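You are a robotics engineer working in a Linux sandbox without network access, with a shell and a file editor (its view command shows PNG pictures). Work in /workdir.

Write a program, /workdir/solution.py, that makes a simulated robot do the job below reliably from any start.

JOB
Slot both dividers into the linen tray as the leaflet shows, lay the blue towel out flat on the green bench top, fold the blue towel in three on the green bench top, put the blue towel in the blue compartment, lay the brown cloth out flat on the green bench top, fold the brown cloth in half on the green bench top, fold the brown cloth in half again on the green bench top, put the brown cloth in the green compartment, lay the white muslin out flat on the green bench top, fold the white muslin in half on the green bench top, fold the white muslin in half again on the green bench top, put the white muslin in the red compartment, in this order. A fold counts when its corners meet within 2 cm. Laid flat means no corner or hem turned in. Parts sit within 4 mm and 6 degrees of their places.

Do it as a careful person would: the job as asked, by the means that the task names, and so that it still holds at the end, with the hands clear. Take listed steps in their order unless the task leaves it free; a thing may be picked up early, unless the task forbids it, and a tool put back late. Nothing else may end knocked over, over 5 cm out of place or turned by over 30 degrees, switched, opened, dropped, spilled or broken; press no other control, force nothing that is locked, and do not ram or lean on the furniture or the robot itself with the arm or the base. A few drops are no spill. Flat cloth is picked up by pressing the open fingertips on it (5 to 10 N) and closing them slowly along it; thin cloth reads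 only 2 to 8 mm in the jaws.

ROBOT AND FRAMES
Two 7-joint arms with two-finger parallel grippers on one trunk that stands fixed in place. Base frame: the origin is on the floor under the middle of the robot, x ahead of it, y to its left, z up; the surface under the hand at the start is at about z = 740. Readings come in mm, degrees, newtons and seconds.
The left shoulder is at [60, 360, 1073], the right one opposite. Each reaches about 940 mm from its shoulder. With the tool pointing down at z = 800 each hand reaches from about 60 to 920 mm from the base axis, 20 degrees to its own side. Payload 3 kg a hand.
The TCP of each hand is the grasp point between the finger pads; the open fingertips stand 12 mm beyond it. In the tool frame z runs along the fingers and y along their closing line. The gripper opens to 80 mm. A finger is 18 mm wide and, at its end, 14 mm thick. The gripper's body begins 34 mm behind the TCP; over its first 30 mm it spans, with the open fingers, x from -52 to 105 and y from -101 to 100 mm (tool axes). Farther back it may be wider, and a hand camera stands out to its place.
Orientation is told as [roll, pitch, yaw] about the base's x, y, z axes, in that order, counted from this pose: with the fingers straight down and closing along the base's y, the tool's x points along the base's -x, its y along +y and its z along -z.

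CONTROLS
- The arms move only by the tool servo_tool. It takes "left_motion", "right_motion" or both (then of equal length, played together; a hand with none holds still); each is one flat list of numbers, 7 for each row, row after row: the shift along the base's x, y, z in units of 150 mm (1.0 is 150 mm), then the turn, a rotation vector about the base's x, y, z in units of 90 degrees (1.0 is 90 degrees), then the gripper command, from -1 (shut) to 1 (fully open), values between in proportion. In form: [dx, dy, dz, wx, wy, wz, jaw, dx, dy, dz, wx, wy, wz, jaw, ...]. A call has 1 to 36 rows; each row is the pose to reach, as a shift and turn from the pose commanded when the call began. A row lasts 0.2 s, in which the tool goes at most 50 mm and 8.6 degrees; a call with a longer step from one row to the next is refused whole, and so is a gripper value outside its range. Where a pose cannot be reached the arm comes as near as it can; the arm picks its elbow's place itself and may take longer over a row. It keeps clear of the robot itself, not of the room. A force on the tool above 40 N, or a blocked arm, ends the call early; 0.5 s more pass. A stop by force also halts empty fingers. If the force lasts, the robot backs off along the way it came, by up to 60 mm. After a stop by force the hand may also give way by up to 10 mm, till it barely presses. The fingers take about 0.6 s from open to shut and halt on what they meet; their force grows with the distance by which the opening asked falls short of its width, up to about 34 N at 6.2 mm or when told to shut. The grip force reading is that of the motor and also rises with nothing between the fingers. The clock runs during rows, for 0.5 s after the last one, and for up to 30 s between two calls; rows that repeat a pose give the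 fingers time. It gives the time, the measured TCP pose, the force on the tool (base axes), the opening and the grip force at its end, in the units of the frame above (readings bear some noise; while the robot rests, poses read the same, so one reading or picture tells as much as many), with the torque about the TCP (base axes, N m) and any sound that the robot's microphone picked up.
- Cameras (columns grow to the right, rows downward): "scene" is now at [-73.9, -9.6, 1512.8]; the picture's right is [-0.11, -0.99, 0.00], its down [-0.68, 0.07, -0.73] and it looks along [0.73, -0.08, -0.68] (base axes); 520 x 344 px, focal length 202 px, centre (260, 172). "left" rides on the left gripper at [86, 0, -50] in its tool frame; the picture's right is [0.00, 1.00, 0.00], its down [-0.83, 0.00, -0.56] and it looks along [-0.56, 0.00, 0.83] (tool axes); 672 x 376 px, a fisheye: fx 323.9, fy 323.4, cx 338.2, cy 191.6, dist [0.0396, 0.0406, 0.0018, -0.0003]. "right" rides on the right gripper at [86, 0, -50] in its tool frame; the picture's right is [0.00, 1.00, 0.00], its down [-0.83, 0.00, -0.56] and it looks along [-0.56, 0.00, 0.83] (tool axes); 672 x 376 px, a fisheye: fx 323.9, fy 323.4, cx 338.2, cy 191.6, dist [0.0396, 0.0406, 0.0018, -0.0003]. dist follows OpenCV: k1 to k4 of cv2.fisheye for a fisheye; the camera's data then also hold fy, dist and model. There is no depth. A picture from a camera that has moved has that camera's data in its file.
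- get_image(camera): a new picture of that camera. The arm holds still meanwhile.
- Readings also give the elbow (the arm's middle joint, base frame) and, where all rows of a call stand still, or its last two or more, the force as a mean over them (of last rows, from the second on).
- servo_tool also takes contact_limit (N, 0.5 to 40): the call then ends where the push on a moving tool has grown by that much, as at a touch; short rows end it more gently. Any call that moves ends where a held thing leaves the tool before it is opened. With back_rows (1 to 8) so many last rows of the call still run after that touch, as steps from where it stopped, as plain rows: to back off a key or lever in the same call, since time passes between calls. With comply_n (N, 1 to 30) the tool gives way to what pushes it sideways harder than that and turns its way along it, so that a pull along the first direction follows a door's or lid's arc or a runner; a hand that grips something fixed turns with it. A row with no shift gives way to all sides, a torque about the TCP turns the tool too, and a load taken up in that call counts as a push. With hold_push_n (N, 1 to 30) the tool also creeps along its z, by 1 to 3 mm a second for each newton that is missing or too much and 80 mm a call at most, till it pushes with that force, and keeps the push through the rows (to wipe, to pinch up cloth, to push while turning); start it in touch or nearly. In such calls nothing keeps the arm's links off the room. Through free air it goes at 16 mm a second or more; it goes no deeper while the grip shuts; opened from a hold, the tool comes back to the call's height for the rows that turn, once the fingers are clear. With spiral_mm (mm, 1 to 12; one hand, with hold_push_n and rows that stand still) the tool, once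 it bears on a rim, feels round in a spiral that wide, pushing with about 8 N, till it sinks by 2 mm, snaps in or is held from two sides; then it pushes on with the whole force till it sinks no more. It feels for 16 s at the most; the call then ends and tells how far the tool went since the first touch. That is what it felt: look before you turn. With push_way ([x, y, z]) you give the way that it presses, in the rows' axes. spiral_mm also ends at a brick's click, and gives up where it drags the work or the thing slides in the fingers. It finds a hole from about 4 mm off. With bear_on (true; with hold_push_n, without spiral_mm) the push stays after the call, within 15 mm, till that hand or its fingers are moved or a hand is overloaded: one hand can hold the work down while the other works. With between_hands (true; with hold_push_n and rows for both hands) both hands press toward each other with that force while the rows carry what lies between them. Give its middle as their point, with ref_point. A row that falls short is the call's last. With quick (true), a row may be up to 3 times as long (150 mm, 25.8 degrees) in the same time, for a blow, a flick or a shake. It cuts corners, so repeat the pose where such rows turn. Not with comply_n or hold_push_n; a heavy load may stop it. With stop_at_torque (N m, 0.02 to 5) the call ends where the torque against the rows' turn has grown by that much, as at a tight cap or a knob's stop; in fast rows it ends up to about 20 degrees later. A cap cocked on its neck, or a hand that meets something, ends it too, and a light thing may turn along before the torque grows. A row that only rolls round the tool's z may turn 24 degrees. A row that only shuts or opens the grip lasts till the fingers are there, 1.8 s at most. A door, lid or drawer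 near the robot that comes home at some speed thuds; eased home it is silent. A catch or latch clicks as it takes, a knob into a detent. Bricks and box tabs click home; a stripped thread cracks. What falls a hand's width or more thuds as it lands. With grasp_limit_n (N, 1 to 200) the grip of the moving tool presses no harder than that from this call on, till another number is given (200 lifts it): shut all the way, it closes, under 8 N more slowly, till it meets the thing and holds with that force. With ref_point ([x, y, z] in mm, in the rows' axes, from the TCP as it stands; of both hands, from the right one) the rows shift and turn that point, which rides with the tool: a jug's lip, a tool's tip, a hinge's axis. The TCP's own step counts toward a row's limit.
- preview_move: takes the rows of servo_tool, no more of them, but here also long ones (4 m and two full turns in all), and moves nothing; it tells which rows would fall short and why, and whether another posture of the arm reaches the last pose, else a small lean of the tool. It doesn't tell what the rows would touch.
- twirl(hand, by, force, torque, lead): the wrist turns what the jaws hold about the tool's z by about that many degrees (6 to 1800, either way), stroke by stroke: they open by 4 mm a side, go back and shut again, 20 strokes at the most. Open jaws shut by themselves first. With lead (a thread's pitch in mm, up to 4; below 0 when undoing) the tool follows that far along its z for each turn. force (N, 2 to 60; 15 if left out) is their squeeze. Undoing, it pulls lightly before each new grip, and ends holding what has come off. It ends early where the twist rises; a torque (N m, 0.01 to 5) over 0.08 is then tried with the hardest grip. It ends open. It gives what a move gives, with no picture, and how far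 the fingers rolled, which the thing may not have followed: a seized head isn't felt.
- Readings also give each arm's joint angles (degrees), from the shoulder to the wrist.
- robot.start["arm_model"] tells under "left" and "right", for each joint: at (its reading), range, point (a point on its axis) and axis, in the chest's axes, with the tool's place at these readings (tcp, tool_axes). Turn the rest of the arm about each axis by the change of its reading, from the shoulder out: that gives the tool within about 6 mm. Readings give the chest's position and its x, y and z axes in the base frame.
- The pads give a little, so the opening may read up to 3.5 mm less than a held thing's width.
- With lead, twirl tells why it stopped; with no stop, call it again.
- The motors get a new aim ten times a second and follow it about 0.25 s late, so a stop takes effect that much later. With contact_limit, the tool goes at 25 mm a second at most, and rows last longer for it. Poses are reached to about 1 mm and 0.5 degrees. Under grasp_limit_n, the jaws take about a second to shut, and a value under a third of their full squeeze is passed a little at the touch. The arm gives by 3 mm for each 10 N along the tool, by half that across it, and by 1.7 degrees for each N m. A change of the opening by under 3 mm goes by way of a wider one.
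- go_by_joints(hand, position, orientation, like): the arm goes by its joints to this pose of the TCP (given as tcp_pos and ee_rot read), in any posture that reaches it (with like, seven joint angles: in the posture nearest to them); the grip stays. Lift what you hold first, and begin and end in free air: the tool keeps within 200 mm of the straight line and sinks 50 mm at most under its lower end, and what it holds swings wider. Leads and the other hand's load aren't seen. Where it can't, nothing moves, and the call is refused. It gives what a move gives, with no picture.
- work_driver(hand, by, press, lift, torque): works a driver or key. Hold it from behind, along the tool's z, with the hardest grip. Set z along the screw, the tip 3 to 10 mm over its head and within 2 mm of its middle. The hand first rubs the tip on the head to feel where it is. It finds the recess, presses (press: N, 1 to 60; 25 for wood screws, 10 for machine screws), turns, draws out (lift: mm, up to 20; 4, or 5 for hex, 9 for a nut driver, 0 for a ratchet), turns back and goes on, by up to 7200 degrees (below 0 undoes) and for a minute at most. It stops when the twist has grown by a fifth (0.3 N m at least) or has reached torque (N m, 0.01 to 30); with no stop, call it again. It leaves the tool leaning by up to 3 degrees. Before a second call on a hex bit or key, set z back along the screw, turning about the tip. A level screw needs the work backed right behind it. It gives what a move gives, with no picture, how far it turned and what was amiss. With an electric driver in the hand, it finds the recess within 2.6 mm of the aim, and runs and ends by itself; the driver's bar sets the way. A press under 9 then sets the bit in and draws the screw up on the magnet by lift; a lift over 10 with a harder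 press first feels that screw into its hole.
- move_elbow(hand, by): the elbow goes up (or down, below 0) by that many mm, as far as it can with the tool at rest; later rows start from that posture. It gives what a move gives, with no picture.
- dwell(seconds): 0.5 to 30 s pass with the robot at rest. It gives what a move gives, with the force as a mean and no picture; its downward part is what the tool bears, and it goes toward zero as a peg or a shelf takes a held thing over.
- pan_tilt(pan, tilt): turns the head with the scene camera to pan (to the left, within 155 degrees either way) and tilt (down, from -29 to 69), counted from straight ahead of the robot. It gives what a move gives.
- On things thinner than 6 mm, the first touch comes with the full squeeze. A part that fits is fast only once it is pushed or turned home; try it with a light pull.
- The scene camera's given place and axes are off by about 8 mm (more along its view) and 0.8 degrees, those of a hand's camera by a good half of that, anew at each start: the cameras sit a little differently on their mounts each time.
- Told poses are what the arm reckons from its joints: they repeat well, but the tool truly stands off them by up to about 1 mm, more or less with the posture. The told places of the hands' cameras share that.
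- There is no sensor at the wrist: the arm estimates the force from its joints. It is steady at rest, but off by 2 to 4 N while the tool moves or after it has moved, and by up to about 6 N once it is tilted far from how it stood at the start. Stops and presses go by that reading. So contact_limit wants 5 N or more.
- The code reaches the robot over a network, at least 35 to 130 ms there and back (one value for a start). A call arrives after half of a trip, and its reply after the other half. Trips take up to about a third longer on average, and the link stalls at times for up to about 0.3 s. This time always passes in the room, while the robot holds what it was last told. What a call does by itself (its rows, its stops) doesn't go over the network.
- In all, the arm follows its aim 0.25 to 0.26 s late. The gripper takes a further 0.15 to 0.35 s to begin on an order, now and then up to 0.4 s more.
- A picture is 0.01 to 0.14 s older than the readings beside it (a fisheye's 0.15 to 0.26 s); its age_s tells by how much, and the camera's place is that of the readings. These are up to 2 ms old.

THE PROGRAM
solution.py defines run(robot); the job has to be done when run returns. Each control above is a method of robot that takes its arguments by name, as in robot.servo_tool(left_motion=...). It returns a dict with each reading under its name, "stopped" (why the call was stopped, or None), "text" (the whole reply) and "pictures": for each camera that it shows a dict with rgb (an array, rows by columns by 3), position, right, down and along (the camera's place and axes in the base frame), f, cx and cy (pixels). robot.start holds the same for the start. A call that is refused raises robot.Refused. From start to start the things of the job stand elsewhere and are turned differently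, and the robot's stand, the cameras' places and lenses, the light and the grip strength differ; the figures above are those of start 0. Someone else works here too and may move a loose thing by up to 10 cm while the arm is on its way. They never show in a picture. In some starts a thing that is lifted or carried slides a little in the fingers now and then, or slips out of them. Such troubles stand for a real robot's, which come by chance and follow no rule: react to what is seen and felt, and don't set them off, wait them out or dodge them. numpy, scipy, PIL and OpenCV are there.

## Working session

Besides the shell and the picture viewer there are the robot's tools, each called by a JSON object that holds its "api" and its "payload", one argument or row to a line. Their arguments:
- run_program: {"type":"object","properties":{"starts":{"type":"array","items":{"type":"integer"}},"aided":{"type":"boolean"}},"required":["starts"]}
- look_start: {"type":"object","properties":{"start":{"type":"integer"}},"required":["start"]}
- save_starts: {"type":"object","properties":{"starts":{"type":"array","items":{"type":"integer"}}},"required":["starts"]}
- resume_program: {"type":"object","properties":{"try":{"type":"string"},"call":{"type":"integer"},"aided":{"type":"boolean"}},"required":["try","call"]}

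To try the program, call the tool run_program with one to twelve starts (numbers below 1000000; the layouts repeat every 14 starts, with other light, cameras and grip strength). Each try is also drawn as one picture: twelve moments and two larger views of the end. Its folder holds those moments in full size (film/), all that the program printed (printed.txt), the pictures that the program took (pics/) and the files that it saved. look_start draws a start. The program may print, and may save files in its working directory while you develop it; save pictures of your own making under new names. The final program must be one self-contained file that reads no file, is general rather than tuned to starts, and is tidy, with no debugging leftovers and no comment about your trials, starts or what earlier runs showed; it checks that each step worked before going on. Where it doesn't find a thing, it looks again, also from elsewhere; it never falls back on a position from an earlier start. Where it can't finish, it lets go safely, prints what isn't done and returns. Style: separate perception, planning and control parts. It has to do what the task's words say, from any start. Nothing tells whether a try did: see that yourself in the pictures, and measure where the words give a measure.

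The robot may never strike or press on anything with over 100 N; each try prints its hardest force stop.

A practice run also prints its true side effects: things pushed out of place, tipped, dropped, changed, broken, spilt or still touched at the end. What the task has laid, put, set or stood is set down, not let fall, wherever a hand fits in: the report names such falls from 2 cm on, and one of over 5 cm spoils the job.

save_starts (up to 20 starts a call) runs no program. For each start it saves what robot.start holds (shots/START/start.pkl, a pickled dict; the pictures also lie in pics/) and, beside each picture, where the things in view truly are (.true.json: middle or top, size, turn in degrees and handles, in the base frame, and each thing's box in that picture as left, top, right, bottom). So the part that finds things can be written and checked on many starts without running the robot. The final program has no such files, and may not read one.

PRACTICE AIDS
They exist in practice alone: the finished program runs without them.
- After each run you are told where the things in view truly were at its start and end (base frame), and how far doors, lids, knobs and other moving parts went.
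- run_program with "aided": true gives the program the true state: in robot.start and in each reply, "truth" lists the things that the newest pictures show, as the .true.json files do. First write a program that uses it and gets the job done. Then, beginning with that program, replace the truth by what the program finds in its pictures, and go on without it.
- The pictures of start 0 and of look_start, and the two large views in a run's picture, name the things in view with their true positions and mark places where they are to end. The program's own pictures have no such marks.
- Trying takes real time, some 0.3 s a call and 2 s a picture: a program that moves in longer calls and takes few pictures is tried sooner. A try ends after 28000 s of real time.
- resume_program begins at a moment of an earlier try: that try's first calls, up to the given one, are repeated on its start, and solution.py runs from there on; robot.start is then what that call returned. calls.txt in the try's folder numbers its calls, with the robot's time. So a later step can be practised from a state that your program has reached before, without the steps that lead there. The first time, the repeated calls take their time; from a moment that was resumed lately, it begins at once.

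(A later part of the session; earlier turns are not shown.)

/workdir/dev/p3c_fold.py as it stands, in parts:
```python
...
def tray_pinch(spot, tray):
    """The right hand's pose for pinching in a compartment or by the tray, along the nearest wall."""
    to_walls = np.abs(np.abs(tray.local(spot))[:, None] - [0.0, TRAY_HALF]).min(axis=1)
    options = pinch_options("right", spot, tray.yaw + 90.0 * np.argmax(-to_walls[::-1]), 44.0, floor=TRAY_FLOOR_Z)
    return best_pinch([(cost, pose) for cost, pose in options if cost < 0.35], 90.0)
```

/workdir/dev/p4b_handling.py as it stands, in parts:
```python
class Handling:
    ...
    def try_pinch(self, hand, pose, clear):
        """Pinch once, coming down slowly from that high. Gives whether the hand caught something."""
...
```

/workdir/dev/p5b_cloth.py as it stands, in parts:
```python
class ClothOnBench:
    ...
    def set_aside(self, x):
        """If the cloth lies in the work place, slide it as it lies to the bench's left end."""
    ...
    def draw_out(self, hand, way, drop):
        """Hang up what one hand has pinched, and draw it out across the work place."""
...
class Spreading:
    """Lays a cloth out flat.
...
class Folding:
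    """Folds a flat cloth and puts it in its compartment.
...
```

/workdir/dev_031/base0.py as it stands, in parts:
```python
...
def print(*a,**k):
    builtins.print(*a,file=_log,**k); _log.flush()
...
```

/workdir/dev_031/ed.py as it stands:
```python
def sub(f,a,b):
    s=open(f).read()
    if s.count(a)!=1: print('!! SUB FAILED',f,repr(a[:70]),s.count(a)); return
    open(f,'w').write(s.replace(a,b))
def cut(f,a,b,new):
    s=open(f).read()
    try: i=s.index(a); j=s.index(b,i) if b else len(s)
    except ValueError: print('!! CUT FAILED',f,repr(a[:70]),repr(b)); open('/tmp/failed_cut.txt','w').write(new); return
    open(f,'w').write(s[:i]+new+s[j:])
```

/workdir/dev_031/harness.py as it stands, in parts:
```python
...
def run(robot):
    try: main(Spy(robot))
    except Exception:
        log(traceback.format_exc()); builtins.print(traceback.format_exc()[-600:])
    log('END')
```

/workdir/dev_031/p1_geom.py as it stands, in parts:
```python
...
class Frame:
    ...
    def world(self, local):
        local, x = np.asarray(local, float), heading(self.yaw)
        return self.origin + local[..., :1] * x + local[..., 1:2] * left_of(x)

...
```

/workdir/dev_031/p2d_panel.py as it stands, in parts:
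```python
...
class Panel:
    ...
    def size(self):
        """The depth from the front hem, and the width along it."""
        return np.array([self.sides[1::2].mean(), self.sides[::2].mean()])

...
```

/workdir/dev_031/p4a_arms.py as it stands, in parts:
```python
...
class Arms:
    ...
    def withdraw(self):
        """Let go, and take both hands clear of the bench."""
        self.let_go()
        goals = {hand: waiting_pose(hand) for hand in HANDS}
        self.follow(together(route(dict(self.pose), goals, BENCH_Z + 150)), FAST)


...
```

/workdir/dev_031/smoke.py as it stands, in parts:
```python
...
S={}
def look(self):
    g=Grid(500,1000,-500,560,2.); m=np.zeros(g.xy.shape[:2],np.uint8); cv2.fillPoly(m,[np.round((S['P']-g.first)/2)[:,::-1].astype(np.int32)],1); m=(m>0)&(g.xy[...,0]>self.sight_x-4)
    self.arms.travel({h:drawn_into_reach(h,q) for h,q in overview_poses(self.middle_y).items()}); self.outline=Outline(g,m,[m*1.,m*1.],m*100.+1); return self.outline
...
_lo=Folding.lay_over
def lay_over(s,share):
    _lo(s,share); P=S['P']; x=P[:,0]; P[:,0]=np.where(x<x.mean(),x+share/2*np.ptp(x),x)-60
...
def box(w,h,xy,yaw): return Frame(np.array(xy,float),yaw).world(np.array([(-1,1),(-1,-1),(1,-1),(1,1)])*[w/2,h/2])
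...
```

```bash
cd /workdir/dev; cat p3b_cloth.py p3c_fold.py
```

```text
def overview_poses(middle_y=0.0):
    return {hand: camera_pose((660, middle_y + 150 * SIDE[hand], 1220), 0.0, 18.0) for hand in HANDS}


def waiting_pose(hand):
    """Where a hand keeps out of the other's way."""
    return camera_pose((500, 540 * SIDE[hand], 1200), 0.0, 18.0)


def fingertip_depth(pose):
    """How far the lowest edge of the fingertips lies below the TCP."""
    lean = np.radians(np.linalg.norm(pose.lean))
    return FINGERTIP * np.cos(lean) + 9.0 * np.sin(lean)


def pinch_options(hand, xy, yaw, opening, play=0, floor=BENCH_Z):
    """(Awkwardness, pose) for the ways to set both fingertips on a spot, closing across `yaw`.

    The closing line may be turned by `play` degrees. For far spots the hand leans across it.
    """
    options = []
    for turn in np.arange(-play, play + 1, 15.0):
        for usable in jaw_yaws(hand, xy, yaw + turn):
            ahead = heading(usable) * np.sign(heading(usable) @ (xy - SHOULDER[hand][:2]))
            upright = Pose(at_height(xy, floor + FINGERTIP), usable, opening=opening)
            pose = leant_to_reach(hand, upright, ahead, most=40.0, margin=2.0)
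            if pose:
                pose = pose.at_z(floor + fingertip_depth(pose))
                if underside(pose)[:, 2].min() > floor + 6:
                    options.append((np.linalg.norm(pose.lean) / 25 + abs(turn) / 45, pose))
    return options


def best_pinch(options, liked):
    """Of such options, the pose that is least awkward and needs least turning from `liked`."""
    return min(options, key=lambda o: o[0] + abs(o[1].yaw - liked) / 900, default=(0, None))[1]


def reaching(hand, pose):
    """The pose with the lean that it needs, else moved toward the shoulder; clear of the bench."""
    pose = (leant_to_reach(hand, pose, most=45.0, margin=2.0)
            or drawn_into_reach(hand, pose.but(lean=42.0 * unit(pose.xy - SHOULDER[hand][:2]))))
    return pose.shifted(up=max(BENCH_Z + 7 - underside(pose)[:, 2].min(), 0.0))


@dataclass(frozen=True, eq=False)
class Span:
    """Two hands with a cloth between them. `turn` is the left hand's bearing from the right."""
    middle: np.ndarray
    turn: float
    gap: float
    yaws: np.ndarray

    @classmethod
    def of(cls, poses):
        left, right = poses["left"], poses["right"]
        return cls((left.position + right.position) / 2, 90.0 + wrap(bearing(left.xy - right.xy) - 90.0),
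                   dist(left.xy, right.xy), np.array([left.yaw, right.yaw]))

    def but(self, **changes):
        return replace(self, **changes)

    def at(self, x, y, height):
        return self.but(middle=np.array([x, y, BENCH_Z + height]))

    def toward(self, other, share):
        return Span(*(a + share * (b - a) for a, b in zip(vars(self).values(), vars(other).values())))

    def upright(self):
        half = np.append(heading(self.turn) * self.gap / 2, 0.0)
        return {hand: Pose(self.middle + SIDE[hand] * half, yaw, opening=0.0)
                for hand, yaw in zip(HANDS, self.yaws)}

    def poses(self):
        return {hand: reaching(hand, pose) for hand, pose in self.upright().items()}


def corner_pinches(hand, tip, way):
    """(Awkwardness, pose) for the ways to pinch up the hem that leaves a tip one way round."""
    hem, angle = tip.edges[way], np.radians(np.clip(tip.angle, 50, 130))
    along = np.clip((18 + 20 * np.cos(angle)) / np.sin(angle), 8, 36)
    xy = tip.xy - 3.0 * tip.inward + along * hem + 20.0 * way * left_of(hem)
    return pinch_options(hand, xy, bearing(hem), 44.0, play=45)


@dataclass(frozen=True, eq=False)
class HemGrip:
    """A tip and a pinch for each hand. `side` is 1 if the cloth lies before them, else -1."""
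    tips: dict
    pinches: dict
    side: float
    awkwardness: float

    @classmethod
    def plan(cls, pair, middle):
        """Plan for two tips of a cloth with this middle; None if the hands cannot take them."""
        tips = dict(zip(HANDS, sorted(pair, key=lambda tip: -tip.xy[1])))
        apart = tips["left"].xy - tips["right"].xy
        turn = bearing(apart)
        if abs(turn - 90) > 50:
            return None
        side = 1.0 if (middle - tips["right"].xy) @ left_of(apart) > 0 else -1.0
        options = []
        for hand in HANDS:
            way, chord = -side * SIDE[hand], turn - 90.0 - 90.0 * SIDE[hand]
            outward = chord + wrap(bearing(tips[hand].edges[way]) - chord)
            options.append([(cost, pose) for cost, pose in corner_pinches(hand, tips[hand], way)
                            if abs(pose.yaw - outward) < 50])
        grips = [cls(tips, dict(zip(HANDS, (left, right))), side, a + b)
                 for (a, left), (b, right) in itertools.product(*options)]
        grips.sort(key=lambda grip: grip.awkwardness)
        return next((grip for grip in grips if clearance(grip.pinches) > 8
                     and Span.of(grip.pinches).gap > 115), None)


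@dataclass(frozen=True, eq=False)
class Drag:
    """One hand's pinch at a tip, by which the cloth is hung up and drawn out sideways."""
    hand: str
    tip: Tip
    pinch: Pose

    @classmethod
    def plan(cls, tip):
        hand = "left" if tip.xy[1] > 0 else "right"
        pinch = best_pinch(corner_pinches(hand, tip, 1) + corner_pinches(hand, tip, -1), 0.0)
        return pinch and cls(hand, tip, pinch)


@dataclass(frozen=True, eq=False)
class Shove:
    """A shift of a cloth, and a turn about its middle."""
    shift: np.ndarray
    turn: float

    @classmethod
    def offering(cls, pair, outline, middle_y, fairly_open):
        """The shove that brings two tips level before the hands; for an open cloth, to its front."""
        ends = np.array([tip.xy for tip in pair]) - outline.middle
        across = left_of(ends[1] - ends[0])
        turn = wrap(-bearing(-across * np.sign(across @ ends[0])), 360.0 if fairly_open else 180.0)
        turn = wrap(turn, 180.0) if abs(turn) > 140 else turn
        turn = turn if abs(turn) >= 20 else 0.0
        turned = Frame(np.zeros(2), turn)
        reach, front = turned.world(ends)[:, 0], turned.world(outline.rim - outline.middle)[:, 0].min()
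        x = max(np.clip(715.0, 585 - reach.min(), 872 - reach.max()), (480 if fairly_open else 535) - front)
        return cls(np.array([x, middle_y]) - outline.middle, turn)

    @property
    def is_slight(self):
        return self.turn == 0 and np.linalg.norm(self.shift) < 25


def hem_chance(outline, tips, i, j, cloth):
    """How likely two tips are the ends of one hem.

    A rim that runs straight between them for a hem's length speaks for it. It speaks against it
    if they are too far apart, or if a likely corner lies between them on both sides.
    """
    chances, first, last = [tip.chance for tip in tips], tips[i], tips[j]
    between = min(max(chances[i + 1:j], default=0), max(chances[:i] + chances[j + 1:], default=0))
    off = np.abs(np.roll(outline.rim - first.xy, -first.index, axis=0) @ left_of(unit(last.xy - first.xy)))
    stray = min(part.max() for part in np.split(off, [last.index - first.index]))
    apart = dist(first.xy, last.xy)
    misfit = min(abs(apart + 6 - side) for side in cloth.size)
    return logistic(np.log(chances[i] * chances[j]) + 1.8 * outline.area / np.prod(cloth.size) - 0.1
                    + 1.5 * np.exp(-(misfit / 14) ** 2 - (stray / 22) ** 2) - 0.25 * np.log1p(stray / 15)
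                    - 2.8 * between - 0.16 * max(apart - cloth.size[0], 0.0))


def spreading_moves(outline, tips, cloth, tried, middle_y):
    """(Worth, move) for opening a cloth further, best first.

    `tried` lists where tips lie that have been taken in vain, singly or as a pair.
    """
    def freshness(chosen):
        return np.prod([0.25 if all(any(dist(tip.xy, xy) < 45 for tip in chosen) for xy in places) else 1.0
                        for places in tried])

    fairly_open = outline.area > 0.62 * np.prod(cloth.size)
    moves = [((0.05 + 0.1 * tip.chance) * freshness([tip]), Drag.plan(tip)) for tip in tips]
    for i, j in itertools.combinations(range(len(tips)), 2):
        pair = tips[i], tips[j]
        worth = (hem_chance(outline, tips, i, j, cloth) + 0.06 * (pair[0].chance + pair[1].chance)) * freshness(pair)
        grip, shove = HemGrip.plan(pair, outline.middle), Shove.offering(pair, outline, middle_y, fairly_open)
        if grip:
            moves.append((worth * 0.96 ** grip.awkwardness * (0.93 if grip.side > 0 else 1.0), grip))
        if dist(pair[0].xy, pair[1].xy) > 160 and not shove.is_slight:
            moves.append((worth * (0.76 - abs(shove.turn) / 2000), shove))
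    return sorted((move for move in moves if move[1] is not None), key=lambda move: -move[0])


def level_span(xy, height, gap):
    """A span along y whose fingers close across it, with the cameras on the outer sides."""
    return Span(at_height(xy, BENCH_Z + height), 90.0, gap, np.array([-90.0, 90.0]))


def levelling_path(pinches, middle_y):
    """From the pinches to a level span just above the bench; gives the steps and that span."""
    start = Span.of(pinches)
    level = level_span(np.clip(start.middle[:2], (590, middle_y - 25), (770, middle_y + 60)), 48,
                       max(start.gap - 12, 135.0))
    clear = {hand: pose.shifted(up=25).but(opening=0.0) for hand, pose in pinches.items()}
    raised = start.at(*start.middle[:2], 48)
    return [clear] + [raised.toward(level, share).poses() for share in np.linspace(0.2, 1, 5)], level


def laying_path(ends, way, drop, run_up, pitch=0.0):
    """From where a cloth hangs free, brush its lower hem on the bench, and draw it out to `ends`.

    The hands come down last, leaning ahead by `pitch`, so that the leading hem is not dragged under.
    """
    marks = [(drop + run_up + 15, drop + 47, 0.0)]
    marks += [((drop + run_up) * share, 12 + max((drop - 12) * share ** 0.9, 42), min(1.5 - 1.5 * share, 1) * pitch)
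              for share in np.linspace(1, 0, 7)]
    return [{hand: reaching(hand, end.shifted(-behind * way).at_z(BENCH_Z + height).but(lean=lean * way))
             for hand, end in ends.items()} for behind, height, lean in marks + [(0.0, 30.0, pitch)]]


def slide_frames(outline, pivot, shift, turn):
    """The frames that a cloth passes through as it slides and turns, clear of what stands behind it."""
    frames = []
    for share in np.linspace(0, 1, 7 if abs(turn) >= 20 else 2):
        frame = Frame(pivot + share * shift, share * turn)
        beyond = frame.world(outline.rim - pivot)[:, 0].max() - BACK_LIMIT
        frames.append(Frame(frame.origin - [max(beyond, 0.0) * (share > 0), 0.0], frame.yaw))
    return frames


def sliding_path(hand, spot, yaw, frames):
    """A hand's poses with its shut fingertips on a spot that rides with the frames; or None."""
    poses = [Pose(at_height(frame.world(spot), BENCH_Z + FINGERTIP), yaw + frame.yaw, opening=6.0) for frame in frames]
    far = leant_to_reach(hand, max(poses, key=lambda pose: dist(pose.xy, SHOULDER[hand][:2])), most=17.5, margin=4.0)
    if far is None or min(pose.xy[0] for pose in poses) < 552:
        return None
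    return [pose.but(lean=far.lean).at_z(BENCH_Z + fingertip_depth(far)) for pose in poses]


def paired_paths(outline, pivot, frames, ahead=0.0):
    """The poses in which two hands, far apart on an open cloth, take it through frames; or None."""
    options = itertools.product((150, 135, 120, 105, 92), (0, -20, 20, -40, -60), (0, -20, 20), (0, -15, 15))
    for radius, dx, dy, skew in sorted(options, key=lambda o: np.abs(o[1:]).sum() - o[0]):
        turn = 90.0 - frames[-1].yaw / 2 + skew
        spots = {hand: outline.middle + [ahead + dx, dy] + SIDE[hand] * radius * heading(turn) for hand in HANDS}
        if outline.grid.at(outline.depth, list(spots.values())).min() > 24:
            paths = {hand: sliding_path(hand, spot - pivot, turn - 90.0 - 90.0 * SIDE[hand], frames)
                     for hand, spot in spots.items()}
            if all(paths.values()):
                return paths
    return None


def ironing_paths(outline, out, back, turn):
    """Two hands' poses for sliding a cloth by `out`, over the bench's edge, and then to `back`.

    What is turned in falls open there, and the edge smooths it as it comes back.
    """
    frames = [Frame(outline.middle, 0.0)] + [Frame(outline.middle + shift, turn) for shift in (out, back)]
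    return paired_paths(outline, outline.middle, frames, np.ptp(outline.rim[:, 0]) / 8)


def smoothing_path(corner, middle):
    """A hand and its poses for stroking a raised corner down with the shut fingers; or None."""
    hand, outward = "left" if corner[1] > middle[1] else "right", unit(corner - middle)
    end = best_pinch(pinch_options(hand, corner - 14 * outward, bearing(outward), 0.0, play=90), 0.0)
    return end and (hand, end.shifted(-42 * outward), end)


def shove_paths(outline, pivot, frames):
    """The poses in which one hand's open fingertips take a cloth through frames; or None.

    To slide the cloth they bear near its leading edge, to turn it far they bear on its middle.
    """
    turn, ways = frames[-1].yaw, [heading(outline.box()[0].yaw + 90 * k) for k in range(4)]
    twisting, way = abs(turn) >= 20, max(ways, key=lambda way: way @ (frames[-1].origin - pivot))
    spot = outline.foothold(0 * way if twisting else way)
    for nearer in np.arange(0.0, 200.0, 20.0):
        if outline.grid.at(outline.depth, [spot - [nearer, 0.0]])[0] < 12:
            return None
        places = [frame.world(spot - [nearer, 0.0] - pivot) for frame in frames]
        options = []
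        for hand, line in itertools.product(HANDS, (0.0, 90.0) if twisting else (0.0,)):
            far = max(places, key=lambda xy: dist(xy, SHOULDER[hand][:2]))
            low, high = yaw_range(hand, places[-1])
            for cost, pose in pinch_options(hand, far, bearing(way) + line, 76.0):
                if low < pose.yaw + turn < high and cost < (0.01 if twisting else 1.2):
                    cost += abs(pose.yaw + turn / 2 + 30 * SIDE[hand]) / 400 - SIDE[hand] * far[1] / 500
                    options.append((cost, {hand: [pose.shifted(xy - far).but(yaw=pose.yaw + frame.yaw)
                                                  for xy, frame in zip(places, frames)]}))
        if options:
            return min(options, key=lambda option: option[0])[1]
    return None


# Taking a hem at the bench's edge: the hand's pitch, and how far the lower finger keeps from the edge
CLAMP_PITCH, EDGE_CLEARANCE = 55.0, 2.5
# How far in from the hem the upper fingertip bears, for folding and for carrying all layers
FOLD_BITE, STOW_BITE = 21.0, 28.0
CLAMP_SINK = 2.5


def hem_pose(hand, position, pitch, toe=0.0, opening=0.0):
    """A pose that points `pitch` ahead of straight down and closes in that same upright plane.

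    The camera is on the outer side, and `toe` points the fingers toward the other hand.
    """
    sideways = Pose(np.zeros(3), -90.0 * SIDE[hand], (0.0, -SIDE[hand] * toe))
    return Pose.from_axes(position, rotation([0.0, -pitch, 0.0]) @ sideways.axes, sideways.yaw, opening)


def hem_pose_in_reach(hand, position, least_pitch, toe=0.0):
    poses = [hem_pose(hand, position, pitch, toe) for pitch in np.arange(least_pitch, 92, 2.0)]
    return next((pose for pose in poses if in_reach(hand, pose, 2.0)), poses[0])


def edge_x(bench, y):
    """Where the bench's near edge is."""
    return bench.world([-BENCH_RIM, bench.local([bench.origin[0], y])[1]])[0]


def clamp_path(hand, bench, hem, layers, bite, toe):
    """The poses in which the fingers take a hem that lies at the bench's edge, without creasing it.

    The upper fingertip bears on the cloth and draws it over the edge, while the lower one rises
    before the edge. Gives the pose with the fingers just clear of the cloth, and the last one.
    """
    pitch = np.radians(CLAMP_PITCH)
    fingers, across = np.array([np.sin(pitch), 0, -np.cos(pitch)]), np.array([np.cos(pitch), 0, np.sin(pitch)])
    face, top = edge_x(bench, hem[1]) - EDGE_CLEARANCE, BENCH_Z + 0.8 * (1 + layers)

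    def pose(x, z, slack):
        opening = (x - face) / across[0]
        position = np.array([x, hem[1], z]) - (FINGERTIP + 0.13 * toe) * fingers - opening / 2 * across
        return hem_pose(hand, position, CLAMP_PITCH, toe, min(opening + slack, FULLY_OPEN))

    return (pose(np.clip(hem[0] + bite, face + 6, face + 41), top - CLAMP_SINK, 5 + 2.5 * CLAMP_SINK),
            pose(face, top, 0.0).shifted((-0.5, 0.0), up=1.0))


def raising_path(hand, start, share, depth, toe):
    """The first half of the low arc on which a clamped hem is carried over that share of the depth.

    It ends where the camera sees the cloth's far edge.
    """
    marks = ((0.03, 28, 58), (0.12, 52, 42), (0.28, 70, 18), (0.48, 76, -4) if share == 1 else (0.6, 78, 14))
    return [hem_pose_in_reach(hand, at_height(start + [done * share * depth, 0.0], BENCH_Z + up), pitch, toe)
            for done, up, pitch in marks]


def lowering_path(hand, goal, toe):
    """The second half: it ends where the hem, once let go, falls on `goal`."""
    marks = ((70, 66, -20), (42, 52, -28), (28, 40, -28))
    return [hem_pose_in_reach(hand, at_height(goal - [short, 0.0], BENCH_Z + up), pitch, toe)
            for short, up, pitch in marks]


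def stowing_paths(start, length, aside, tray, cloth, turn_over):
    """The right hand's ways to hang a folded cloth up by its front, to carry it past its
    compartment, and to draw it in over the far wall, so that its layers trail evenly.

    The cloth's middle is `aside` to the left of the fingers.
    """
    def pose(xy, z, pitch, yaw):
        poses = (Pose(at_height(xy - [back, 0.0], z), yaw, (steeper, 0.0), 0.0)
                 for back in np.arange(0.0, 300.0, 5.0) for steeper in np.arange(pitch, 66.0, 2.5))
        return next(pose for pose in poses if in_reach("right", pose, 2.0))

    yaw = -90.0 if turn_over else 90.0
    wall = tray.world((TRAY_INNER_HALF if cloth.place[0] >= 0 else -DIVIDER_THICKNESS / 2, cloth.place[1]))
    room, top = 2 * dist(wall, tray.world(cloth.place)), TRAY_FLOOR_Z + DIVIDER_HEIGHT
    hanging, end = top + length + 26, (room + length) / 2 - STOW_BITE - 6
    lift = [pose(start + [0.1 * length, 0], BENCH_Z + 0.5 * length, 45, 90.0),
            pose(start + [0.55 * length, 0], hanging, 5, 90.0)]
    marks = ((-12, hanging, 35), (-12, top + length - 32, 35), (0.24 * end, top + 0.72 * length - 22, 40),
             (0.53 * end, top + 0.36 * length - 10, 32), (0.81 * end, top + 6, 16), (end, top - 15, 5))
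    lay = [pose(wall - short * heading(tray.yaw) - [0.0, aside * yaw / 90], z, pitch, yaw) for short, z, pitch in marks]
    return lift, [pose(np.array([680.0, lay[0].xy[1]]), hanging, 5, yaw), lay[0]], lay[1:]


def tray_pinch(spot, tray):
    """The right hand's pose for pinching in a compartment or by the tray, along the nearest wall."""
    to_walls = np.abs(np.abs(tray.local(spot))[:, None] - [0.0, TRAY_HALF]).min(axis=1)
    options = pinch_options("right", spot, tray.yaw + 90.0 * np.argmax(-to_walls[::-1]), 44.0, floor=TRAY_FLOOR_Z)
    return best_pinch([(cost, pose) for cost, pose in options if cost < 0.35], 90.0)
```

```bash
cd /workdir/dev; cat p4a_arms.py p4b_handling.py p5a_job.py; cat smoke.py e_m.py
```

```text
# ----------------------------------------------------------------------------------------------
# Control
# ----------------------------------------------------------------------------------------------

# Paces, as the most mm and degrees in one row
FAST, BRISK, STEADY, GENTLE = (90.0, 16.0), (46.0, 8.0), (35.0, 8.0), (24.0, 8.0)
SLOW, CREEP, FEED = (12.0, 5.4), (3.0, 1.2), (1.4, 1.0)
ROWS_PER_CALL = 36


class Setback(Exception):
    """A try at a step went wrong; the step may be tried again."""


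class GiveUp(Exception):
    """A step cannot be done."""


class Arms:
    """Moves the hands, and keeps their poses and readings."""

    def __init__(self, robot):
        self.robot = robot
        self.pose = {hand: Pose(np.zeros(3), 70.0, opening=min(robot.start[f"{hand}_grip_width"],
                                                               FULLY_OPEN)) for hand in HANDS}
        self._read(robot.start, self.pose)

    def _read(self, reply, asked):
        self.readings = reply
        for hand, pose in {**self.pose, **asked}.items():
            turn = Rotation.from_euler("xyz", reply[f"{hand}_ee_rot"], degrees=True).as_matrix()
            self.pose[hand] = Pose.from_axes(reply[f"{hand}_tcp_pos"], turn @ FINGERS_DOWN,
                                             pose.yaw, pose.opening)

    def width(self, hand):
        return self.readings[f"{hand}_grip_width"]

    def squeeze(self, hand):
        return self.readings[f"{hand}_finger_force"]

    def _rows(self, paths, pace, settle):
        """The paths cut into rows: an array of rows by hands by pose vectors."""
        last, rows = np.array([self.pose[hand].vector for hand in paths]), []
        for poses in zip(*paths.values()):
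            goal = np.array([pose.vector for pose in poses])
            last[:, 6] = goal[:, 6]
            change = goal - last
            shift = np.linalg.norm(change[:, :3], axis=1).max()
            turn = np.linalg.norm(change[:, 3:6], axis=1).max() * 1.02
            count = max(int(np.ceil(max(shift / pace[0], turn / pace[1]))), 1)
            rows += [last + change * (i + 1) / count for i in range(count)]
            last = goal
        return np.array(rows + [last] * settle)

    def _motion(self, hand, vectors):
        start, numbers = self.pose[hand], []
        for pose in map(Pose.from_vector, vectors):
            turn = Rotation.from_matrix(pose.axes @ start.axes.T).as_rotvec(degrees=True)
            numbers += [*(pose.position - start.position) / 150, *turn / 90,
                        np.clip(2 * pose.opening / FULLY_OPEN - 1, -1, 1)]
        return [float(n) for n in numbers]

    def follow(self, paths, pace=BRISK, settle=0, **options):
        """Lead hands through their lists of poses together. Gives why they stopped, or None."""
        rows = self._rows(paths, pace, settle)
        if pace is FAST:
            options["quick"] = True
        while len(rows):
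            turned = np.abs(rows[:, :, 3] - [self.pose[hand].yaw for hand in paths]).max(axis=1)
            count = min([ROWS_PER_CALL, len(rows), *np.flatnonzero(turned > 160)[:1] + 1])
            part, rows = rows[:count], rows[count:]
            motions = {f"{hand}_motion": self._motion(hand, part[:, i]) for i, hand in enumerate(paths)}
            try:
                reply = self.robot.servo_tool(**motions, **options)
            except self.robot.Refused as refusal:
                return f"a move was refused: {refusal}"
            self._read(reply, {hand: Pose.from_vector(part[-1, i]) for i, hand in enumerate(paths)})
            if reply["stopped"]:
                return reply["stopped"]
            if len(rows) and any(dist(self.pose[hand].vector[:6], part[-1, i, :6]) > 15
                                 for i, hand in enumerate(paths)):
                return "a hand fell short on its way"
        return None

    def go(self, paths, pace=BRISK, settle=0):
        """Like follow, for moves that should meet nothing and arrive."""
        stopped = self.follow(paths, pace, settle)
        if stopped:
            raise Setback(stopped)
        for hand, path in paths.items():
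            if dist(self.pose[hand].position, path[-1].position) > 12:
                raise Setback(f"the {hand} hand fell short")

    def can_follow(self, paths):
        rows = self._rows(paths, (400.0, 60.0), 0)[:ROWS_PER_CALL]
        motions = {f"{hand}_motion": self._motion(hand, rows[:, i]) for i, hand in enumerate(paths)}
        text = self.robot.preview_move(**motions)["text"]
        if "fall short" in text: log("preview", text[:200].replace("\n", " "))  # DEV
        return "fall short" not in text

    def set_openings(self, openings):
        """Work the fingers where the hands stand; `openings` gives each hand's successive widths."""
        return self.follow({hand: [self.pose[hand].but(opening=w) for w in widths]
                            for hand, widths in openings.items()})

    def shut(self, hands):
        """Shut the fingers hard. Where they stall, easing off a little frees them."""
        self.set_openings({hand: [0.0] for hand in hands})
        for _ in range(2):
            weak = [hand for hand in hands if self.squeeze(hand) < 19 and self.width(hand) > 0.5]
            if weak:
                self.set_openings({hand: [self.width(hand) + 1.5, 0.0] for hand in weak})

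    def travel(self, goals, height=BENCH_Z + 150):
        """Take empty hands to their goals, going no lower than `height` between them."""
        self.go(together(route(dict(self.pose), {**self.pose, **goals}, height)), FAST, settle=2)

    def let_go(self):
        """Open the hands where they are and raise them."""
        low = {hand: pose for hand, pose in self.pose.items() if pose.position[2] < BENCH_Z + 140}
        self.follow({hand: [pose.shifted(up=3).but(opening=max(pose.opening, 40.0))] * 2
                     for hand, pose in self.pose.items()})
        if low:
            self.follow({hand: [self.pose[hand].at_z(BENCH_Z + 150)] for hand in low})

    def withdraw(self):
        """Let go, and take both hands clear of the bench."""
        self.let_go()
        goals = {hand: waiting_pose(hand) for hand in HANDS}
        self.follow(together(route(dict(self.pose), goals, BENCH_Z + 150)), FAST)


class Eyes:
    """Takes the hand cameras' pictures."""

    def __init__(self, robot, arms):
        self.robot, self.arms = robot, arms
        self.cameras = {hand: Camera() for hand in HANDS}

    def view(self, hand):
        picture = self.robot.get_image(camera=hand)["pictures"][hand]
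        return View(picture, self.cameras[hand], self.arms.width(hand))

    def views_from(self, poses):
        self.arms.travel({hand: drawn_into_reach(hand, pose) for hand, pose in poses.items()})
        return {hand: self.view(hand) for hand in poses}


class Handling:
    """The hands' moves on cloth."""

    def __init__(self, arms):
        self.arms = arms

    def hover(self, poses):
        """Bring hands over their poses, and any other hand out of the way."""
        self.arms.travel({hand: poses[hand].shifted(up=65) if hand in poses else waiting_pose(hand)
                          for hand in HANDS}, BENCH_Z + 130)

    def press(self, poses, force, clear=5.0):
        """From above, set the fingertips on the cloth."""
        arms = self.arms
        arms.follow({hand: [pose.shifted(up=clear)] for hand, pose in poses.items()}, GENTLE)
        arms.follow({hand: [arms.pose[hand]] for hand in poses}, settle=round(clear / 2), hold_push_n=force,
                    push_way=[0, 0, -1])

    def shove(self, paths, clear):
        """Slide a cloth under the fingertips."""
        arms, starts = self.arms, {hand: path[0] for hand, path in paths.items()}
        self.hover(starts)
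        self.press(starts, 6.0, clear)
        arms.follow({hand: [pose.at_z(arms.pose[hand].position[2]) for pose in path[1:]]
                     for hand, path in paths.items()}, SLOW, settle=1, hold_push_n=6.0, push_way=[0, 0, -1])
        arms.go({hand: [drawn_into_reach(hand, arms.pose[hand].shifted(up=60))] for hand in paths})

    def pinch(self, poses, middle, clear=6.0):
        """Pinch the cloth up; a hand that catches nothing tries again, nearer the cloth's middle."""
        arms, empty = self.arms, dict(poses)
        self.hover(poses)
        for _ in range(3):
            self.press(empty, 7.0, clear)
            arms.shut(list(empty))
            log("pinch", {h: (arms.width(h), arms.pose[h].position, round(g.yaw), round(np.linalg.norm(g.lean))) for h, g in empty.items()})  # DEV
            empty = {hand: pose.shifted(10 * unit(middle - pose.xy)).but(opening=min(pose.opening + 14, 76))
                     for hand, pose in empty.items() if arms.width(hand) < 0.8}
            if not empty:
                return
            arms.go({hand: [arms.pose[hand].shifted(up=25), pose.shifted(up=30)]
                     for hand, pose in empty.items()}, GENTLE, settle=2)
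        raise Setback("the fingers did not catch it")

    def try_pinch(self, hand, pose, clear):
        """Pinch once, coming down slowly from that high. Gives whether the hand caught something."""
        arms = self.arms
        self.hover({hand: pose.shifted(up=clear)})
        self.press({hand: pose}, 6.0, clear)
        arms.shut([hand])
        caught = 0.8 < arms.width(hand) < 22
        if not caught:
            self.release([hand], pose.opening)
        return caught

    def release(self, hands, opening, away=(0.0, 0.0)):
        """Open the fingers, clear of the bench, and raise them."""
        arms = self.arms
        lowest = {hand: BENCH_Z + fingertip_depth(arms.pose[hand]) + 4 for hand in hands}
        arms.follow({hand: [arms.pose[hand].at_z(max(arms.pose[hand].position[2], z)).but(opening=opening)]
                     for hand, z in lowest.items()})
        arms.go({hand: [drawn_into_reach(hand, arms.pose[hand].shifted(away, up=up)) for up in (16, 70)]
                 for hand in hands}, GENTLE)

    def stretch(self, span, most):
        """Part the hands till the cloth between them is taut. Gives the gap to carry it at."""
        self.arms.follow(together([span.but(gap=most).poses()]), SLOW, contact_limit=6)
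        return Span.of(self.arms.pose).gap - 6

    def smooth(self, hand, start, end):
        """Stroke along just above the cloth, and press on it at the stroke's end."""
        arms = self.arms
        self.hover({hand: start})
        arms.go({hand: [start.shifted(up=5)]}, GENTLE)
        self.press({hand: end}, 7.0)
        arms.go({hand: [arms.pose[hand].shifted(up=60)]})

    def clamp(self, paths, thinnest):
        """Take a hem at the bench's edge between the fingers. Gives whether all hands hold enough."""
        arms = self.arms
        starts = {hand: start for hand, (start, _) in paths.items()}
        above = {hand: start.shifted((-12.0, 20.0 * SIDE[hand]), up=90) for hand, start in starts.items()}
        arms.travel({hand: above.get(hand, waiting_pose(hand)) for hand in HANDS})
        arms.go({hand: [start.shifted((-3.0, 0.0), up=14), start] for hand, start in starts.items()}, GENTLE, 1)
        arms.follow({hand: [start.but(opening=0.0)] for hand, start in starts.items()}, settle=1, grasp_limit_n=10)
        arms.follow({hand: [end] for hand, (_, end) in paths.items()}, FEED)
        arms.follow({hand: [arms.pose[hand]] for hand in paths}, grasp_limit_n=200)
        arms.shut(list(paths))
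        peek(arms, paths, "clamp")  # DEV
        if all(thinnest < arms.width(hand) < 16 for hand in paths):
            return True
        arms.set_openings({hand: [30.0] for hand in paths})
        arms.go({hand: [start.shifted((-25.0, 0.0), up=25), above[hand]] for hand, start in starts.items()})
        return False


# ----------------------------------------------------------------------------------------------
# The job
# ----------------------------------------------------------------------------------------------

class Workplace:
    """The robot, and where the bench and the tray stand."""

    def __init__(self, robot):
        self.arms = Arms(robot)
        self.eyes = Eyes(robot, self.arms)
        self.tray = self.bench = self.clear_spot = None

    def survey(self):
        """Find the bench and the tray, and learn how the cameras sit on the hands."""
        for x, aside, tilt in ((600, 0, 20), (520, 120, 28), (600, -120, 20)):
            first = self.eyes.views_from({"left": camera_pose((x, 200 + aside, 1200), 0, tilt),
                                          "right": camera_pose((x, -400 - aside, 1200), 0, tilt)})
            for hand, view in first.items():
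                self.eyes.cameras[hand].learn_cast(view)
            tray, bench = spot_tray(first["right"]), spot_bench(first["left"])
            if tray and bench:
                break
        else:
            raise GiveUp("the tray or the bench is not to be seen")
        views = list(first.values())
        for poses in survey_poses(tray, bench):
            views += self.eyes.views_from(poses).values()
        self.tray, self.bench, error = calibrate(views, list(self.eyes.cameras.values()), tray, bench)
        log("survey", self.tray, self.bench, error, [c.mount for c in self.eyes.cameras.values()])  # DEV
        __import__("pickle").dump((self.tray.__dict__, self.bench.__dict__, {h: c.__dict__ for h, c in self.eyes.cameras.items()}), open("cal.pkl", "wb"))  # DEV
        if error > 1.0:
            raise Setback("the views of the tray do not agree")
        self.arms.travel({"left": waiting_pose("left")})

    def view_from(self, pose):
        return self.eyes.views_from({"right": pose})["right"]

    def look_at_tray(self, pose):
        """Bring the tray's frame up to date, and give the view."""
        view = self.view_from(pose)
        tray = fit_frame(self.tray, lambda frame, search: match_tray(view, frame, search), 60)
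        if tray is None:
            wide = self.view_from(camera_pose(at_height(self.tray.origin, BENCH_Z + 430), 180.0, 5.0))
            self.tray = find_tray(wide) or self.tray
            view = self.view_from(pose)
            tray = fit_frame(self.tray, lambda frame, search: match_tray(view, frame, search), 30)
        self.tray = tray or self.tray
        log("tray", self.tray, truth("linen tray"))  # DEV
        return view

    def look_into_tray(self, local):
        """Like look_at_tray, from above a place in the tray's frame."""
        return self.look_at_tray(camera_pose(at_height(self.tray.world(local), BENCH_Z + 330), -90.0, 12.0))


def persist(step, tries, recover):
    """Run a step till it meets no setback; the last try's setback is passed on."""
    for _ in range(tries - 1):
        try:
            return step()
        except Setback as setback:
            log("SETBACK", setback)  # DEV
            recover()
    return step()


class DividerWork:
    """Takes one divider from the bench and slots it into the tray."""

    def __init__(self, place, divider):
        self.place, self.arms, self.divider = place, place.arms, divider
        self.handled, self.heights = False, itertools.cycle((240, 275))

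    def run(self):
        persist(self.try_once, 6, self.arms.let_go)

    def is_seated(self):
        place = self.place
        return sits_in_slots(place.look_at_tray(pose_beside(place.tray)), self.divider, place.tray)

    def try_once(self):
        place, divider = self.place, self.divider
        if self.handled and self.is_seated():
            return
        rough = self.search()
        place.look_at_tray(pose_above(place.tray.world(divider.place), 240, divider))
        view = place.view_from(pose_above(rough.origin, next(self.heights), divider))
        frame = find_divider(view, divider, place.tray, place.bench)
        log("fine", frame, truth(self.divider.name))  # DEV
        if frame is None:
            raise Setback(f"the {divider.name} is no longer where it was")
        place.clear_spot = place.clear_spot or frame
        self.handled = True
        self.insert(frame, self.take(frame))
        if not self.is_seated():
            raise Setback(f"the {divider.name} does not sit in its slots")
        log("SEATED", truth(divider.name))  # DEV

    def search(self):
        place = self.place
        for local in ((30 + self.divider.turn, 300), (100, 500), (-50, 330), (100, 700)):
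            view = place.view_from(pose_above(place.tray.world(local), 380, self.divider))
            rough = spot_divider([view], self.divider, place.tray, place.bench)
            log("rough", rough)  # DEV
            if rough:
                return rough
        raise Setback(f"the {self.divider.name} is not to be seen standing on the bench")

    def take(self, frame):
        grasp = divider_grasp(self.divider, frame)
        if grasp is None:
            raise GiveUp(f"the {self.divider.name} is out of reach")
        above = grasp.but(position=grasp.position - 50 * grasp.axes[:, 2])
        self.arms.travel({"right": above}, BENCH_Z + 100)
        if self.arms.follow({"right": [grasp]}, GENTLE, settle=1, contact_limit=15):
            raise Setback(f"the fingers came down on something beside the {self.divider.name}")
        self.arms.shut(["right"])
        if not 6 < self.arms.width("right") < 13:
            raise Setback(f"the fingers missed the {self.divider.name}")
        return grasp.but(opening=0.0)

    def insert(self, frame, grasp):
        arms, tray = self.arms, self.place.tray
        seat = divider_seat(self.divider, frame, grasp, tray)
        over, *entering = insertion_path(self.divider, seat, tray)
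        lifted = grasp.but(position=grasp.position - 20 * grasp.axes[:, 2]).at_z(over.position[2])
        arms.go({"right": [lifted, over]}, settle=1)
        arms.follow({"right": entering}, CREEP, settle=1, contact_limit=14)
        log("entered", arms.pose["right"].position - entering[-1].position)  # DEV
        arms.follow({"right": [entering[-1].at_z(seat.position[2] - 8)]}, SLOW, contact_limit=8)
        log("sunk", arms.pose["right"].position - seat.position)  # DEV
        if arms.pose["right"].position[2] > seat.position[2] + 9:
            self.put_back(over.position[2] + 10, grasp.position[2])
            raise Setback(f"the {self.divider.name} did not find its slots")
        arms.set_openings({"right": [36.0]})
        arms.go({"right": [arms.pose["right"].shifted(up=60)]})

    def put_back(self, clear, standing):
        """Stand the divider where the long one stood; pressing it down also levels it."""
        arms, spot = self.arms, self.place.clear_spot
        yaw = jaw_yaw("right", spot.origin, spot.yaw, arms.pose["right"].yaw)
        back = drawn_into_reach("right", Pose(at_height(spot.origin, standing), yaw, opening=0.0))
        arms.go({"right": [arms.pose["right"].at_z(clear), back.at_z(clear), back.shifted(up=28)]})
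        arms.follow({"right": [back.shifted(up=-6)]}, SLOW, contact_limit=18)
# kinematic smoke test: no physics, the cloth is a polygon that follows the plans
import glob,sys,numpy as np,cv2,time
from scipy.spatial.transform import Rotation as R
G={'__name__':'prog'}
for f in sorted(glob.glob('/workdir/dev/p[0-9]*.py'))+['/workdir/dev/e_dev.py']: exec(compile(open(f).read(),f,'exec'),G)
globals().update({k:v for k,v in G.items() if k!='__name__'})
np.set_printoptions(precision=0,suppress=True,linewidth=200); V='-v' in sys.argv
G['log']=lambda *a:V and print(*[str(x)[:70] for x in a]); G['truth']=lambda *a:None; G['label']=lambda *a:None; G['scene']=lambda *a:None; G['foldgap']=lambda *a:None
class K:
    class Refused(Exception): pass
    def __init__(s): s.p={h:np.array([500,200*SIDE[h],1000.]) for h in HANDS}; s.r={h:R.identity() for h in HANDS}; s.w={h:80. for h in HANDS}; s.start=s.read(); s.t=0
    def read(s):
        d=dict(stopped=None,text='')
        for h in HANDS: d.update({h+'_tcp_pos':s.p[h].copy(),h+'_ee_rot':s.r[h].as_euler('xyz',degrees=True),h+'_grip_width':s.w[h],h+'_finger_force':30,h+'_ft_force':[0,0,6]})
        return d
    def preview_move(s,**k): return dict(text='')
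    def servo_tool(s,quick=False,**k):
        rows={h:np.reshape(k[h+'_motion'],(-1,7)) for h in HANDS if h+'_motion' in k}
        if 'contact_limit' in k: rows={h:m[:len(m)//2+1] for h,m in rows.items()}
        for h,m in rows.items():
            P=np.vstack([[0]*3,m[:,:3]*150]); Q=R.from_rotvec(np.vstack([[0]*3,m[:,3:6]*90]),degrees=True); f=3 if quick else 1
            assert np.linalg.norm(np.diff(P,axis=0),axis=1).max()<=50*f and np.degrees((Q[1:]*Q[:-1].inv()).magnitude()).max()<=8.6*f and len(m)<=36,'row too long'
            for p,q in zip(P[1:],Q[1:]):
                pose=Pose.from_axes(s.p[h]+p,(q*s.r[h]).as_matrix()@FINGERS_DOWN,0,0)
                if not in_reach(h,pose,-8): print('OUT OF REACH',h,pose.vector,[f.name for f in __import__('traceback').extract_stack()[-5:-2]]); break
                if underside(pose)[:,2].min()<743 and underside(pose)[np.argmin(underside(pose)[:,2]),0]>528: print('BODY LOW',h,pose.vector); break
            s.p[h]=s.p[h]+P[-1]; s.r[h]=Q[-1]*s.r[h]; s.w[h]=max(40*(m[-1,6]+1),2)
        s.t+=len(m)*.2+.6; return s.read()
S={}
def look(self):
    g=Grid(500,1000,-500,560,2.); m=np.zeros(g.xy.shape[:2],np.uint8); cv2.fillPoly(m,[np.round((S['P']-g.first)/2)[:,::-1].astype(np.int32)],1); m=(m>0)&(g.xy[...,0]>self.sight_x-4)
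    self.arms.travel({h:drawn_into_reach(h,q) for h,q in overview_poses(self.middle_y).items()}); self.outline=Outline(g,m,[m*1.,m*1.],m*100.+1); return self.outline
ClothOnBench.look=look
_sh=Handling.shove
def shove(s,paths,clear):
    _sh(s,paths,clear); p=list(paths.values())[0]; S['P']=Frame(p[-1].xy,p[-1].yaw-p[0].yaw).world(S['P']-p[0].xy)
Handling.shove=shove
_lo=Folding.lay_over
def lay_over(s,share):
    _lo(s,share); P=S['P']; x=P[:,0]; P[:,0]=np.where(x<x.mean(),x+share/2*np.ptp(x),x)-60
Folding.lay_over=lay_over; G['find_back_corners']=lambda *a:None; Eyes.view=lambda *a:None; Workplace.look_at_tray=lambda s,p:s.arms.travel({'right':drawn_into_reach('right',p)})
if 'lies_neatly' in G: G['lies_neatly']=lambda *a:True
def box(w,h,xy,yaw): return Frame(np.array(xy,float),yaw).world(np.array([(-1,1),(-1,-1),(1,-1),(1,1)])*[w/2,h/2])
for off in (0,100,-50):
  for c in CLOTHS:
    k=K(); p=Workplace(k); p.tray=Frame(np.array([760.,-575+off]),1.); p.bench=Frame(np.array([540.,393+off]),0.); item=ClothOnBench(p,c)
    for cut in (30,110):
        S['P']=box(c.size[1]-cut,c.size[0],(730,item.middle_y),3); Spreading.MOST_MOVES=5
        try: Spreading(item).run()
        except GiveUp: pass
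    t=k.t; S['P']=box(c.size[1]-2,c.size[0]-2,(730,item.middle_y),3); Folding(item,Spreading(item).run()).run(); p.arms.withdraw(); print(off,c.name,'ok',round(k.t-t))
class TimeUp(BaseException): pass
CAP=900
_main=main
def main(robot):
    global STOW_INSET
    n=layout(robot); log('LAYOUT',n); STOW_INSET=(68.,52.,38.)[n%3]
    look=ClothOnBench.look
    def capped(self):
        if _S['t']>CAP: raise TimeUp()
        return look(self)
    ClothOnBench.look=capped
    try: _main(robot)
    except TimeUp: log('TIMEUP')
```

```bash
cd /workdir/dev; cat > /tmp/x.py <<'EOF'
from ed import *
sub('smoke.py',"def lay_over(s,share):\n    _lo(s,share);","def lay_over(s,share,a):\n    _lo(s,share,a);")
sub('smoke.py',"try: Spreading(item).run()","try: item.look(); Spreading(item).run()")
sub('smoke.py',"3); Folding(item,Spreading(item).run()).run();","3); item.look(); Folding(item,Spreading(item).run()).run();")
sub('smoke.py',"s.w[h]=max(40*(m[-1,6]+1),2)","s.w[h]=max(40*(m[-1,6]+1),2+s.t/1e3+(0.6 if len(rows)==1 else 0))")
sub('smoke.py',"p.arms.withdraw(); print(off,c.name,'ok',round(k.t-t))","""p.arms.withdraw(); print(off,c.name,'ok',round(k.t-t))
    if c.colour!='blue':
      for xy in ((700,0),(850,-100),(620,120),(880,200+off)):
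        S['P']=box(130,170,xy,30)
        try: item.set_aside(905. if c.colour=='brown' else 660.); print('  aside',xy,S['P'].mean(axis=0))
        except Setback as e: print('  aside',xy,e,S['P'].mean(axis=0))
    for loc in ((-90,90),(90,90),(0,-90),(-160,90),(-90,20),(-90,215),(150,-90)):
        pz=tray_pinch(p.tray.world(loc),p.tray)
        if c.colour=='blue' and off==0: print('  pinch',loc,pz and pz.vector)
        if pz: item.hands.try_pinch('right',pz,45.); item.draw_out('right',np.array([0.,1.]),c.size[1])""")
EOF
PYTHONPATH=. python3 /tmp/x.py; cd ..; python3 dev/smoke.py 2>&1 | tail -60; cat dev/ds.py | head -60; cat dev/e_dev.py; cat dev/harness.py
```

```text
0 blue towel ok 138
  pinch (-90, 90) [ 668. -487.  758.   91.    0.    0.   44.]
  pinch (90, 90) [ 848. -483.  758.    1.    2.    0.   44.]
  pinch (0, -90) [ 762. -665.  758.   91.    0.    0.   44.]
  pinch (-160, 90) [ 598. -488.  758.   91.    0.    0.   44.]
  pinch (-90, 20) [ 670. -557.  758.    1.    0.    0.   44.]
  pinch (-90, 215) [ 666. -362.  758.    1.    0.    0.   44.]
  pinch (150, -90) None
0 brown cloth ok 143
  aside (700, 0) [905. 275.]
  aside (850, -100) it still lies in the work place [ 800. -100.]
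  aside (620, 120) [903. 275.]
  aside (880, 200) [905. 275.]
0 white muslin ok 142
  aside (700, 0) [660. 275.]
  aside (850, -100) it still lies in the work place [ 800. -100.]
  aside (620, 120) [659. 275.]
  aside (880, 200) [660. 275.]
100 blue towel ok 137
100 brown cloth ok 141
  aside (700, 0) [905. 375.]
  aside (850, -100) it still lies in the work place [ 800. -100.]
  aside (620, 120) [903. 375.]
  aside (880, 300) [880. 300.]
100 white muslin ok 140
  aside (700, 0) [660. 375.]
  aside (850, -100) it still lies in the work place [ 800. -100.]
  aside (620, 120) [659. 375.]
  aside (880, 300) [880. 300.]
-50 blue towel ok 138
-50 brown cloth ok 143
  aside (700, 0) [905. 225.]
  aside (850, -100) it still lies in the work place [ 800. -100.]
  aside (620, 120) [903. 225.]
  aside (880, 150) [905. 225.]
-50 white muslin ok 143
  aside (700, 0) [660. 225.]
  aside (850, -100) it still lies in the work place [ 800. -100.]
  aside (620, 120) [659. 225.]
  aside (880, 150) [660. 225.]
exec(open('/workdir/dev/off.py').read())
def load_run(run):
    """-> tray, bench, list of (call, cam, View, truth)"""
    t,b,c=pickle.load(open(f'{run}/cal.pkl','rb'))
    cams={}
    for h in c: cams[h]=Camera(); cams[h].__dict__.update(c[h])
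    files=[f for f in sorted(glob.glob(f'{run}/pics/*.png'),key=lambda f:int(os.path.basename(f).split('_')[0])) if not os.path.basename(f).startswith('000')]
    lines=[l.split(' ',2) for l in open(f'{run}/truth.txt')] if os.path.exists(f'{run}/truth.txt') else []
    out=[]
    if lines and len(files)>len(lines): files=files[-len(lines):]
    for i,f in enumerate(files):
        cam=f[:-4].split('_')[-1]
        tr=json.loads(lines[i][2]) if i<len(lines) else {}
        out.append(dict(file=f,call=int(lines[i][0]) if i<len(lines) else -1,cam=cam,truth=tr))
    return Frame(**t),Frame(**b),cams,out
def view_of(e,cams,op=80): return View(pic(e['file']),cams[e['cam']],op)
def overview_pairs(es):
    P=[]
    for a,b in zip(es,es[1:]):
        if a['cam']=='left' and b['cam']=='right':
            pa=json.load(open(a['file'][:-4]+'.json'))['position']; pb=json.load(open(b['file'][:-4]+'.json'))['position']
            if abs(pa[2]-pb[2])<40 and abs(pa[0]-pb[0])<70 and 200<pa[1]-pb[1]<450: P.append((a,b))
    return P
LAYOUT=[(500.5,125.8),(649.6,164.5),(479.3,75.6),(406.3,58.1),(554.2,154.3),(605.7,121.4),(549.4,37.2),(477.4,80.9),(623.3,107.9),(582.6,138.3),(481.6,61.6),(532.2,137.7),(480.0,70.7),(406.4,56.1)]
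def layout(robot): return int(np.argmin([dist(robot.start['left_tcp_pos'][:2],q) for q in LAYOUT]))
X,Y=np.eye(2)
def scene(p,name,tag=''):
    p.eyes.robot.get_image(camera='scene'); log(tag,truth(name))
def feasible(p,paths):
    a=p.arms; rows=a._rows(paths,(400,60),0)
    r=a.robot.preview_move(**{h+'_motion':a._motion(h,rows[:,i]) for i,h in enumerate(paths)})
    ok='fall short' not in r['text']
    if not ok: log('preview',r['text'][:240].replace('\n',' '))
    return ok
def label(cloth,tip):
    K=truth(cloth.name,'own_corners'); d=np.linalg.norm(K[:,:2]-tip.xy,axis=1); i=int(np.argmin(d))
    return i if d[i]<14 and K[i][2]<765 else None
def cams(p,name,tag,hands=HANDS):
    for h in hands: p.eyes.view(h)
    scene(p,name,tag)
PEEK=False
def peek(arms,hands,tag):
    log(tag,{h:(arms.width(h),arms.squeeze(h),arms.pose[h].position,np.array(arms.readings[h+'_ft_force'])) for h in hands})
    if PEEK: arms.robot.get_image(camera=list(hands)[-1])
def foldgap(cloth):
    K=truth(cloth.name,'own_corners')
    return None if K is None else [round(dist(K[i],K[j])) for i,j in ((0,1),(2,3),(1,2),(3,0),(0,2),(1,3))]
import builtins, time as _time, traceback
_log = open('log.txt', 'w'); _T = {}; _S = dict(n=0, t=0.0, w=_time.time())
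np.set_printoptions(precision=1, suppress=True, linewidth=220)
def log(*a):
    builtins.print(f"[{_S['n']:3d} {_S['t']:5.0f}s w{_time.time()-_S['w']:5.0f}]", *a, file=_log); _log.flush()
def truth(name, key=None):
    t = _T.get(name)
    if t is None: return None
    if key: return np.array(t[key])
    if 'own_corners' in t: return (np.array(t['own_corners']).astype(int).tolist(), t.get('lies_open'), t.get('top_z'))
    return {k: t[k] for k in ('centre', 'yaw', 'tilt') if k in t}
class Spy:
    def __init__(s, r): s._r = r; s.start = r.start; s.Refused = r.Refused; s._t(r.start)
    def _t(s, r):
        tr = r.get('truth')
        if tr is not None:
            for t in (tr['things'] if isinstance(tr, dict) else tr): _T[t['name']] = t
    def __getattr__(s, name):
        f = getattr(s._r, name)
        def g(**k):
            try: r = f(**k)
            except s.Refused as e:
                log('REFUSED', name, e); raise
            _S['n'] += 1; s._t(r)
            if name == 'get_image':
                if _T: builtins.print(_S['n'], k['camera'], __import__('json').dumps({n: t for n, t in _T.items() if 'own_corners' in t or 'divider' in n}), file=_tl); _tl.flush()
            elif 't' in r:
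                _S['t'] = r['t']
                hs = [h for h in HANDS if h + '_motion' in k]
                builtins.print(f"   . {_S['n']:3d} {r['t']:6.1f}", name if name != 'servo_tool' else len(k[hs[0] + '_motion']) // 7, {a: b for a, b in k.items() if 'motion' not in a} or '',
                    *[f"{h[0]}{np.array(r[h+'_tcp_pos'])}{np.array(r[h+'_ee_rot']).round()} F{np.array(r[h+'_ft_force']).round()} w{r[h+'_grip_width']} g{r[h+'_finger_force']:.0f}" for h in hs], ('STOP ' + r['stopped'][:110]) if r['stopped'] else '', file=_log); _log.flush()
            return r
        return g
_tl = open('truth.txt', 'w')
def run(robot):
    try: main(Spy(robot))
    except Exception:
        log(traceback.format_exc()); builtins.print(traceback.format_exc()[-600:])
    log('END')
```

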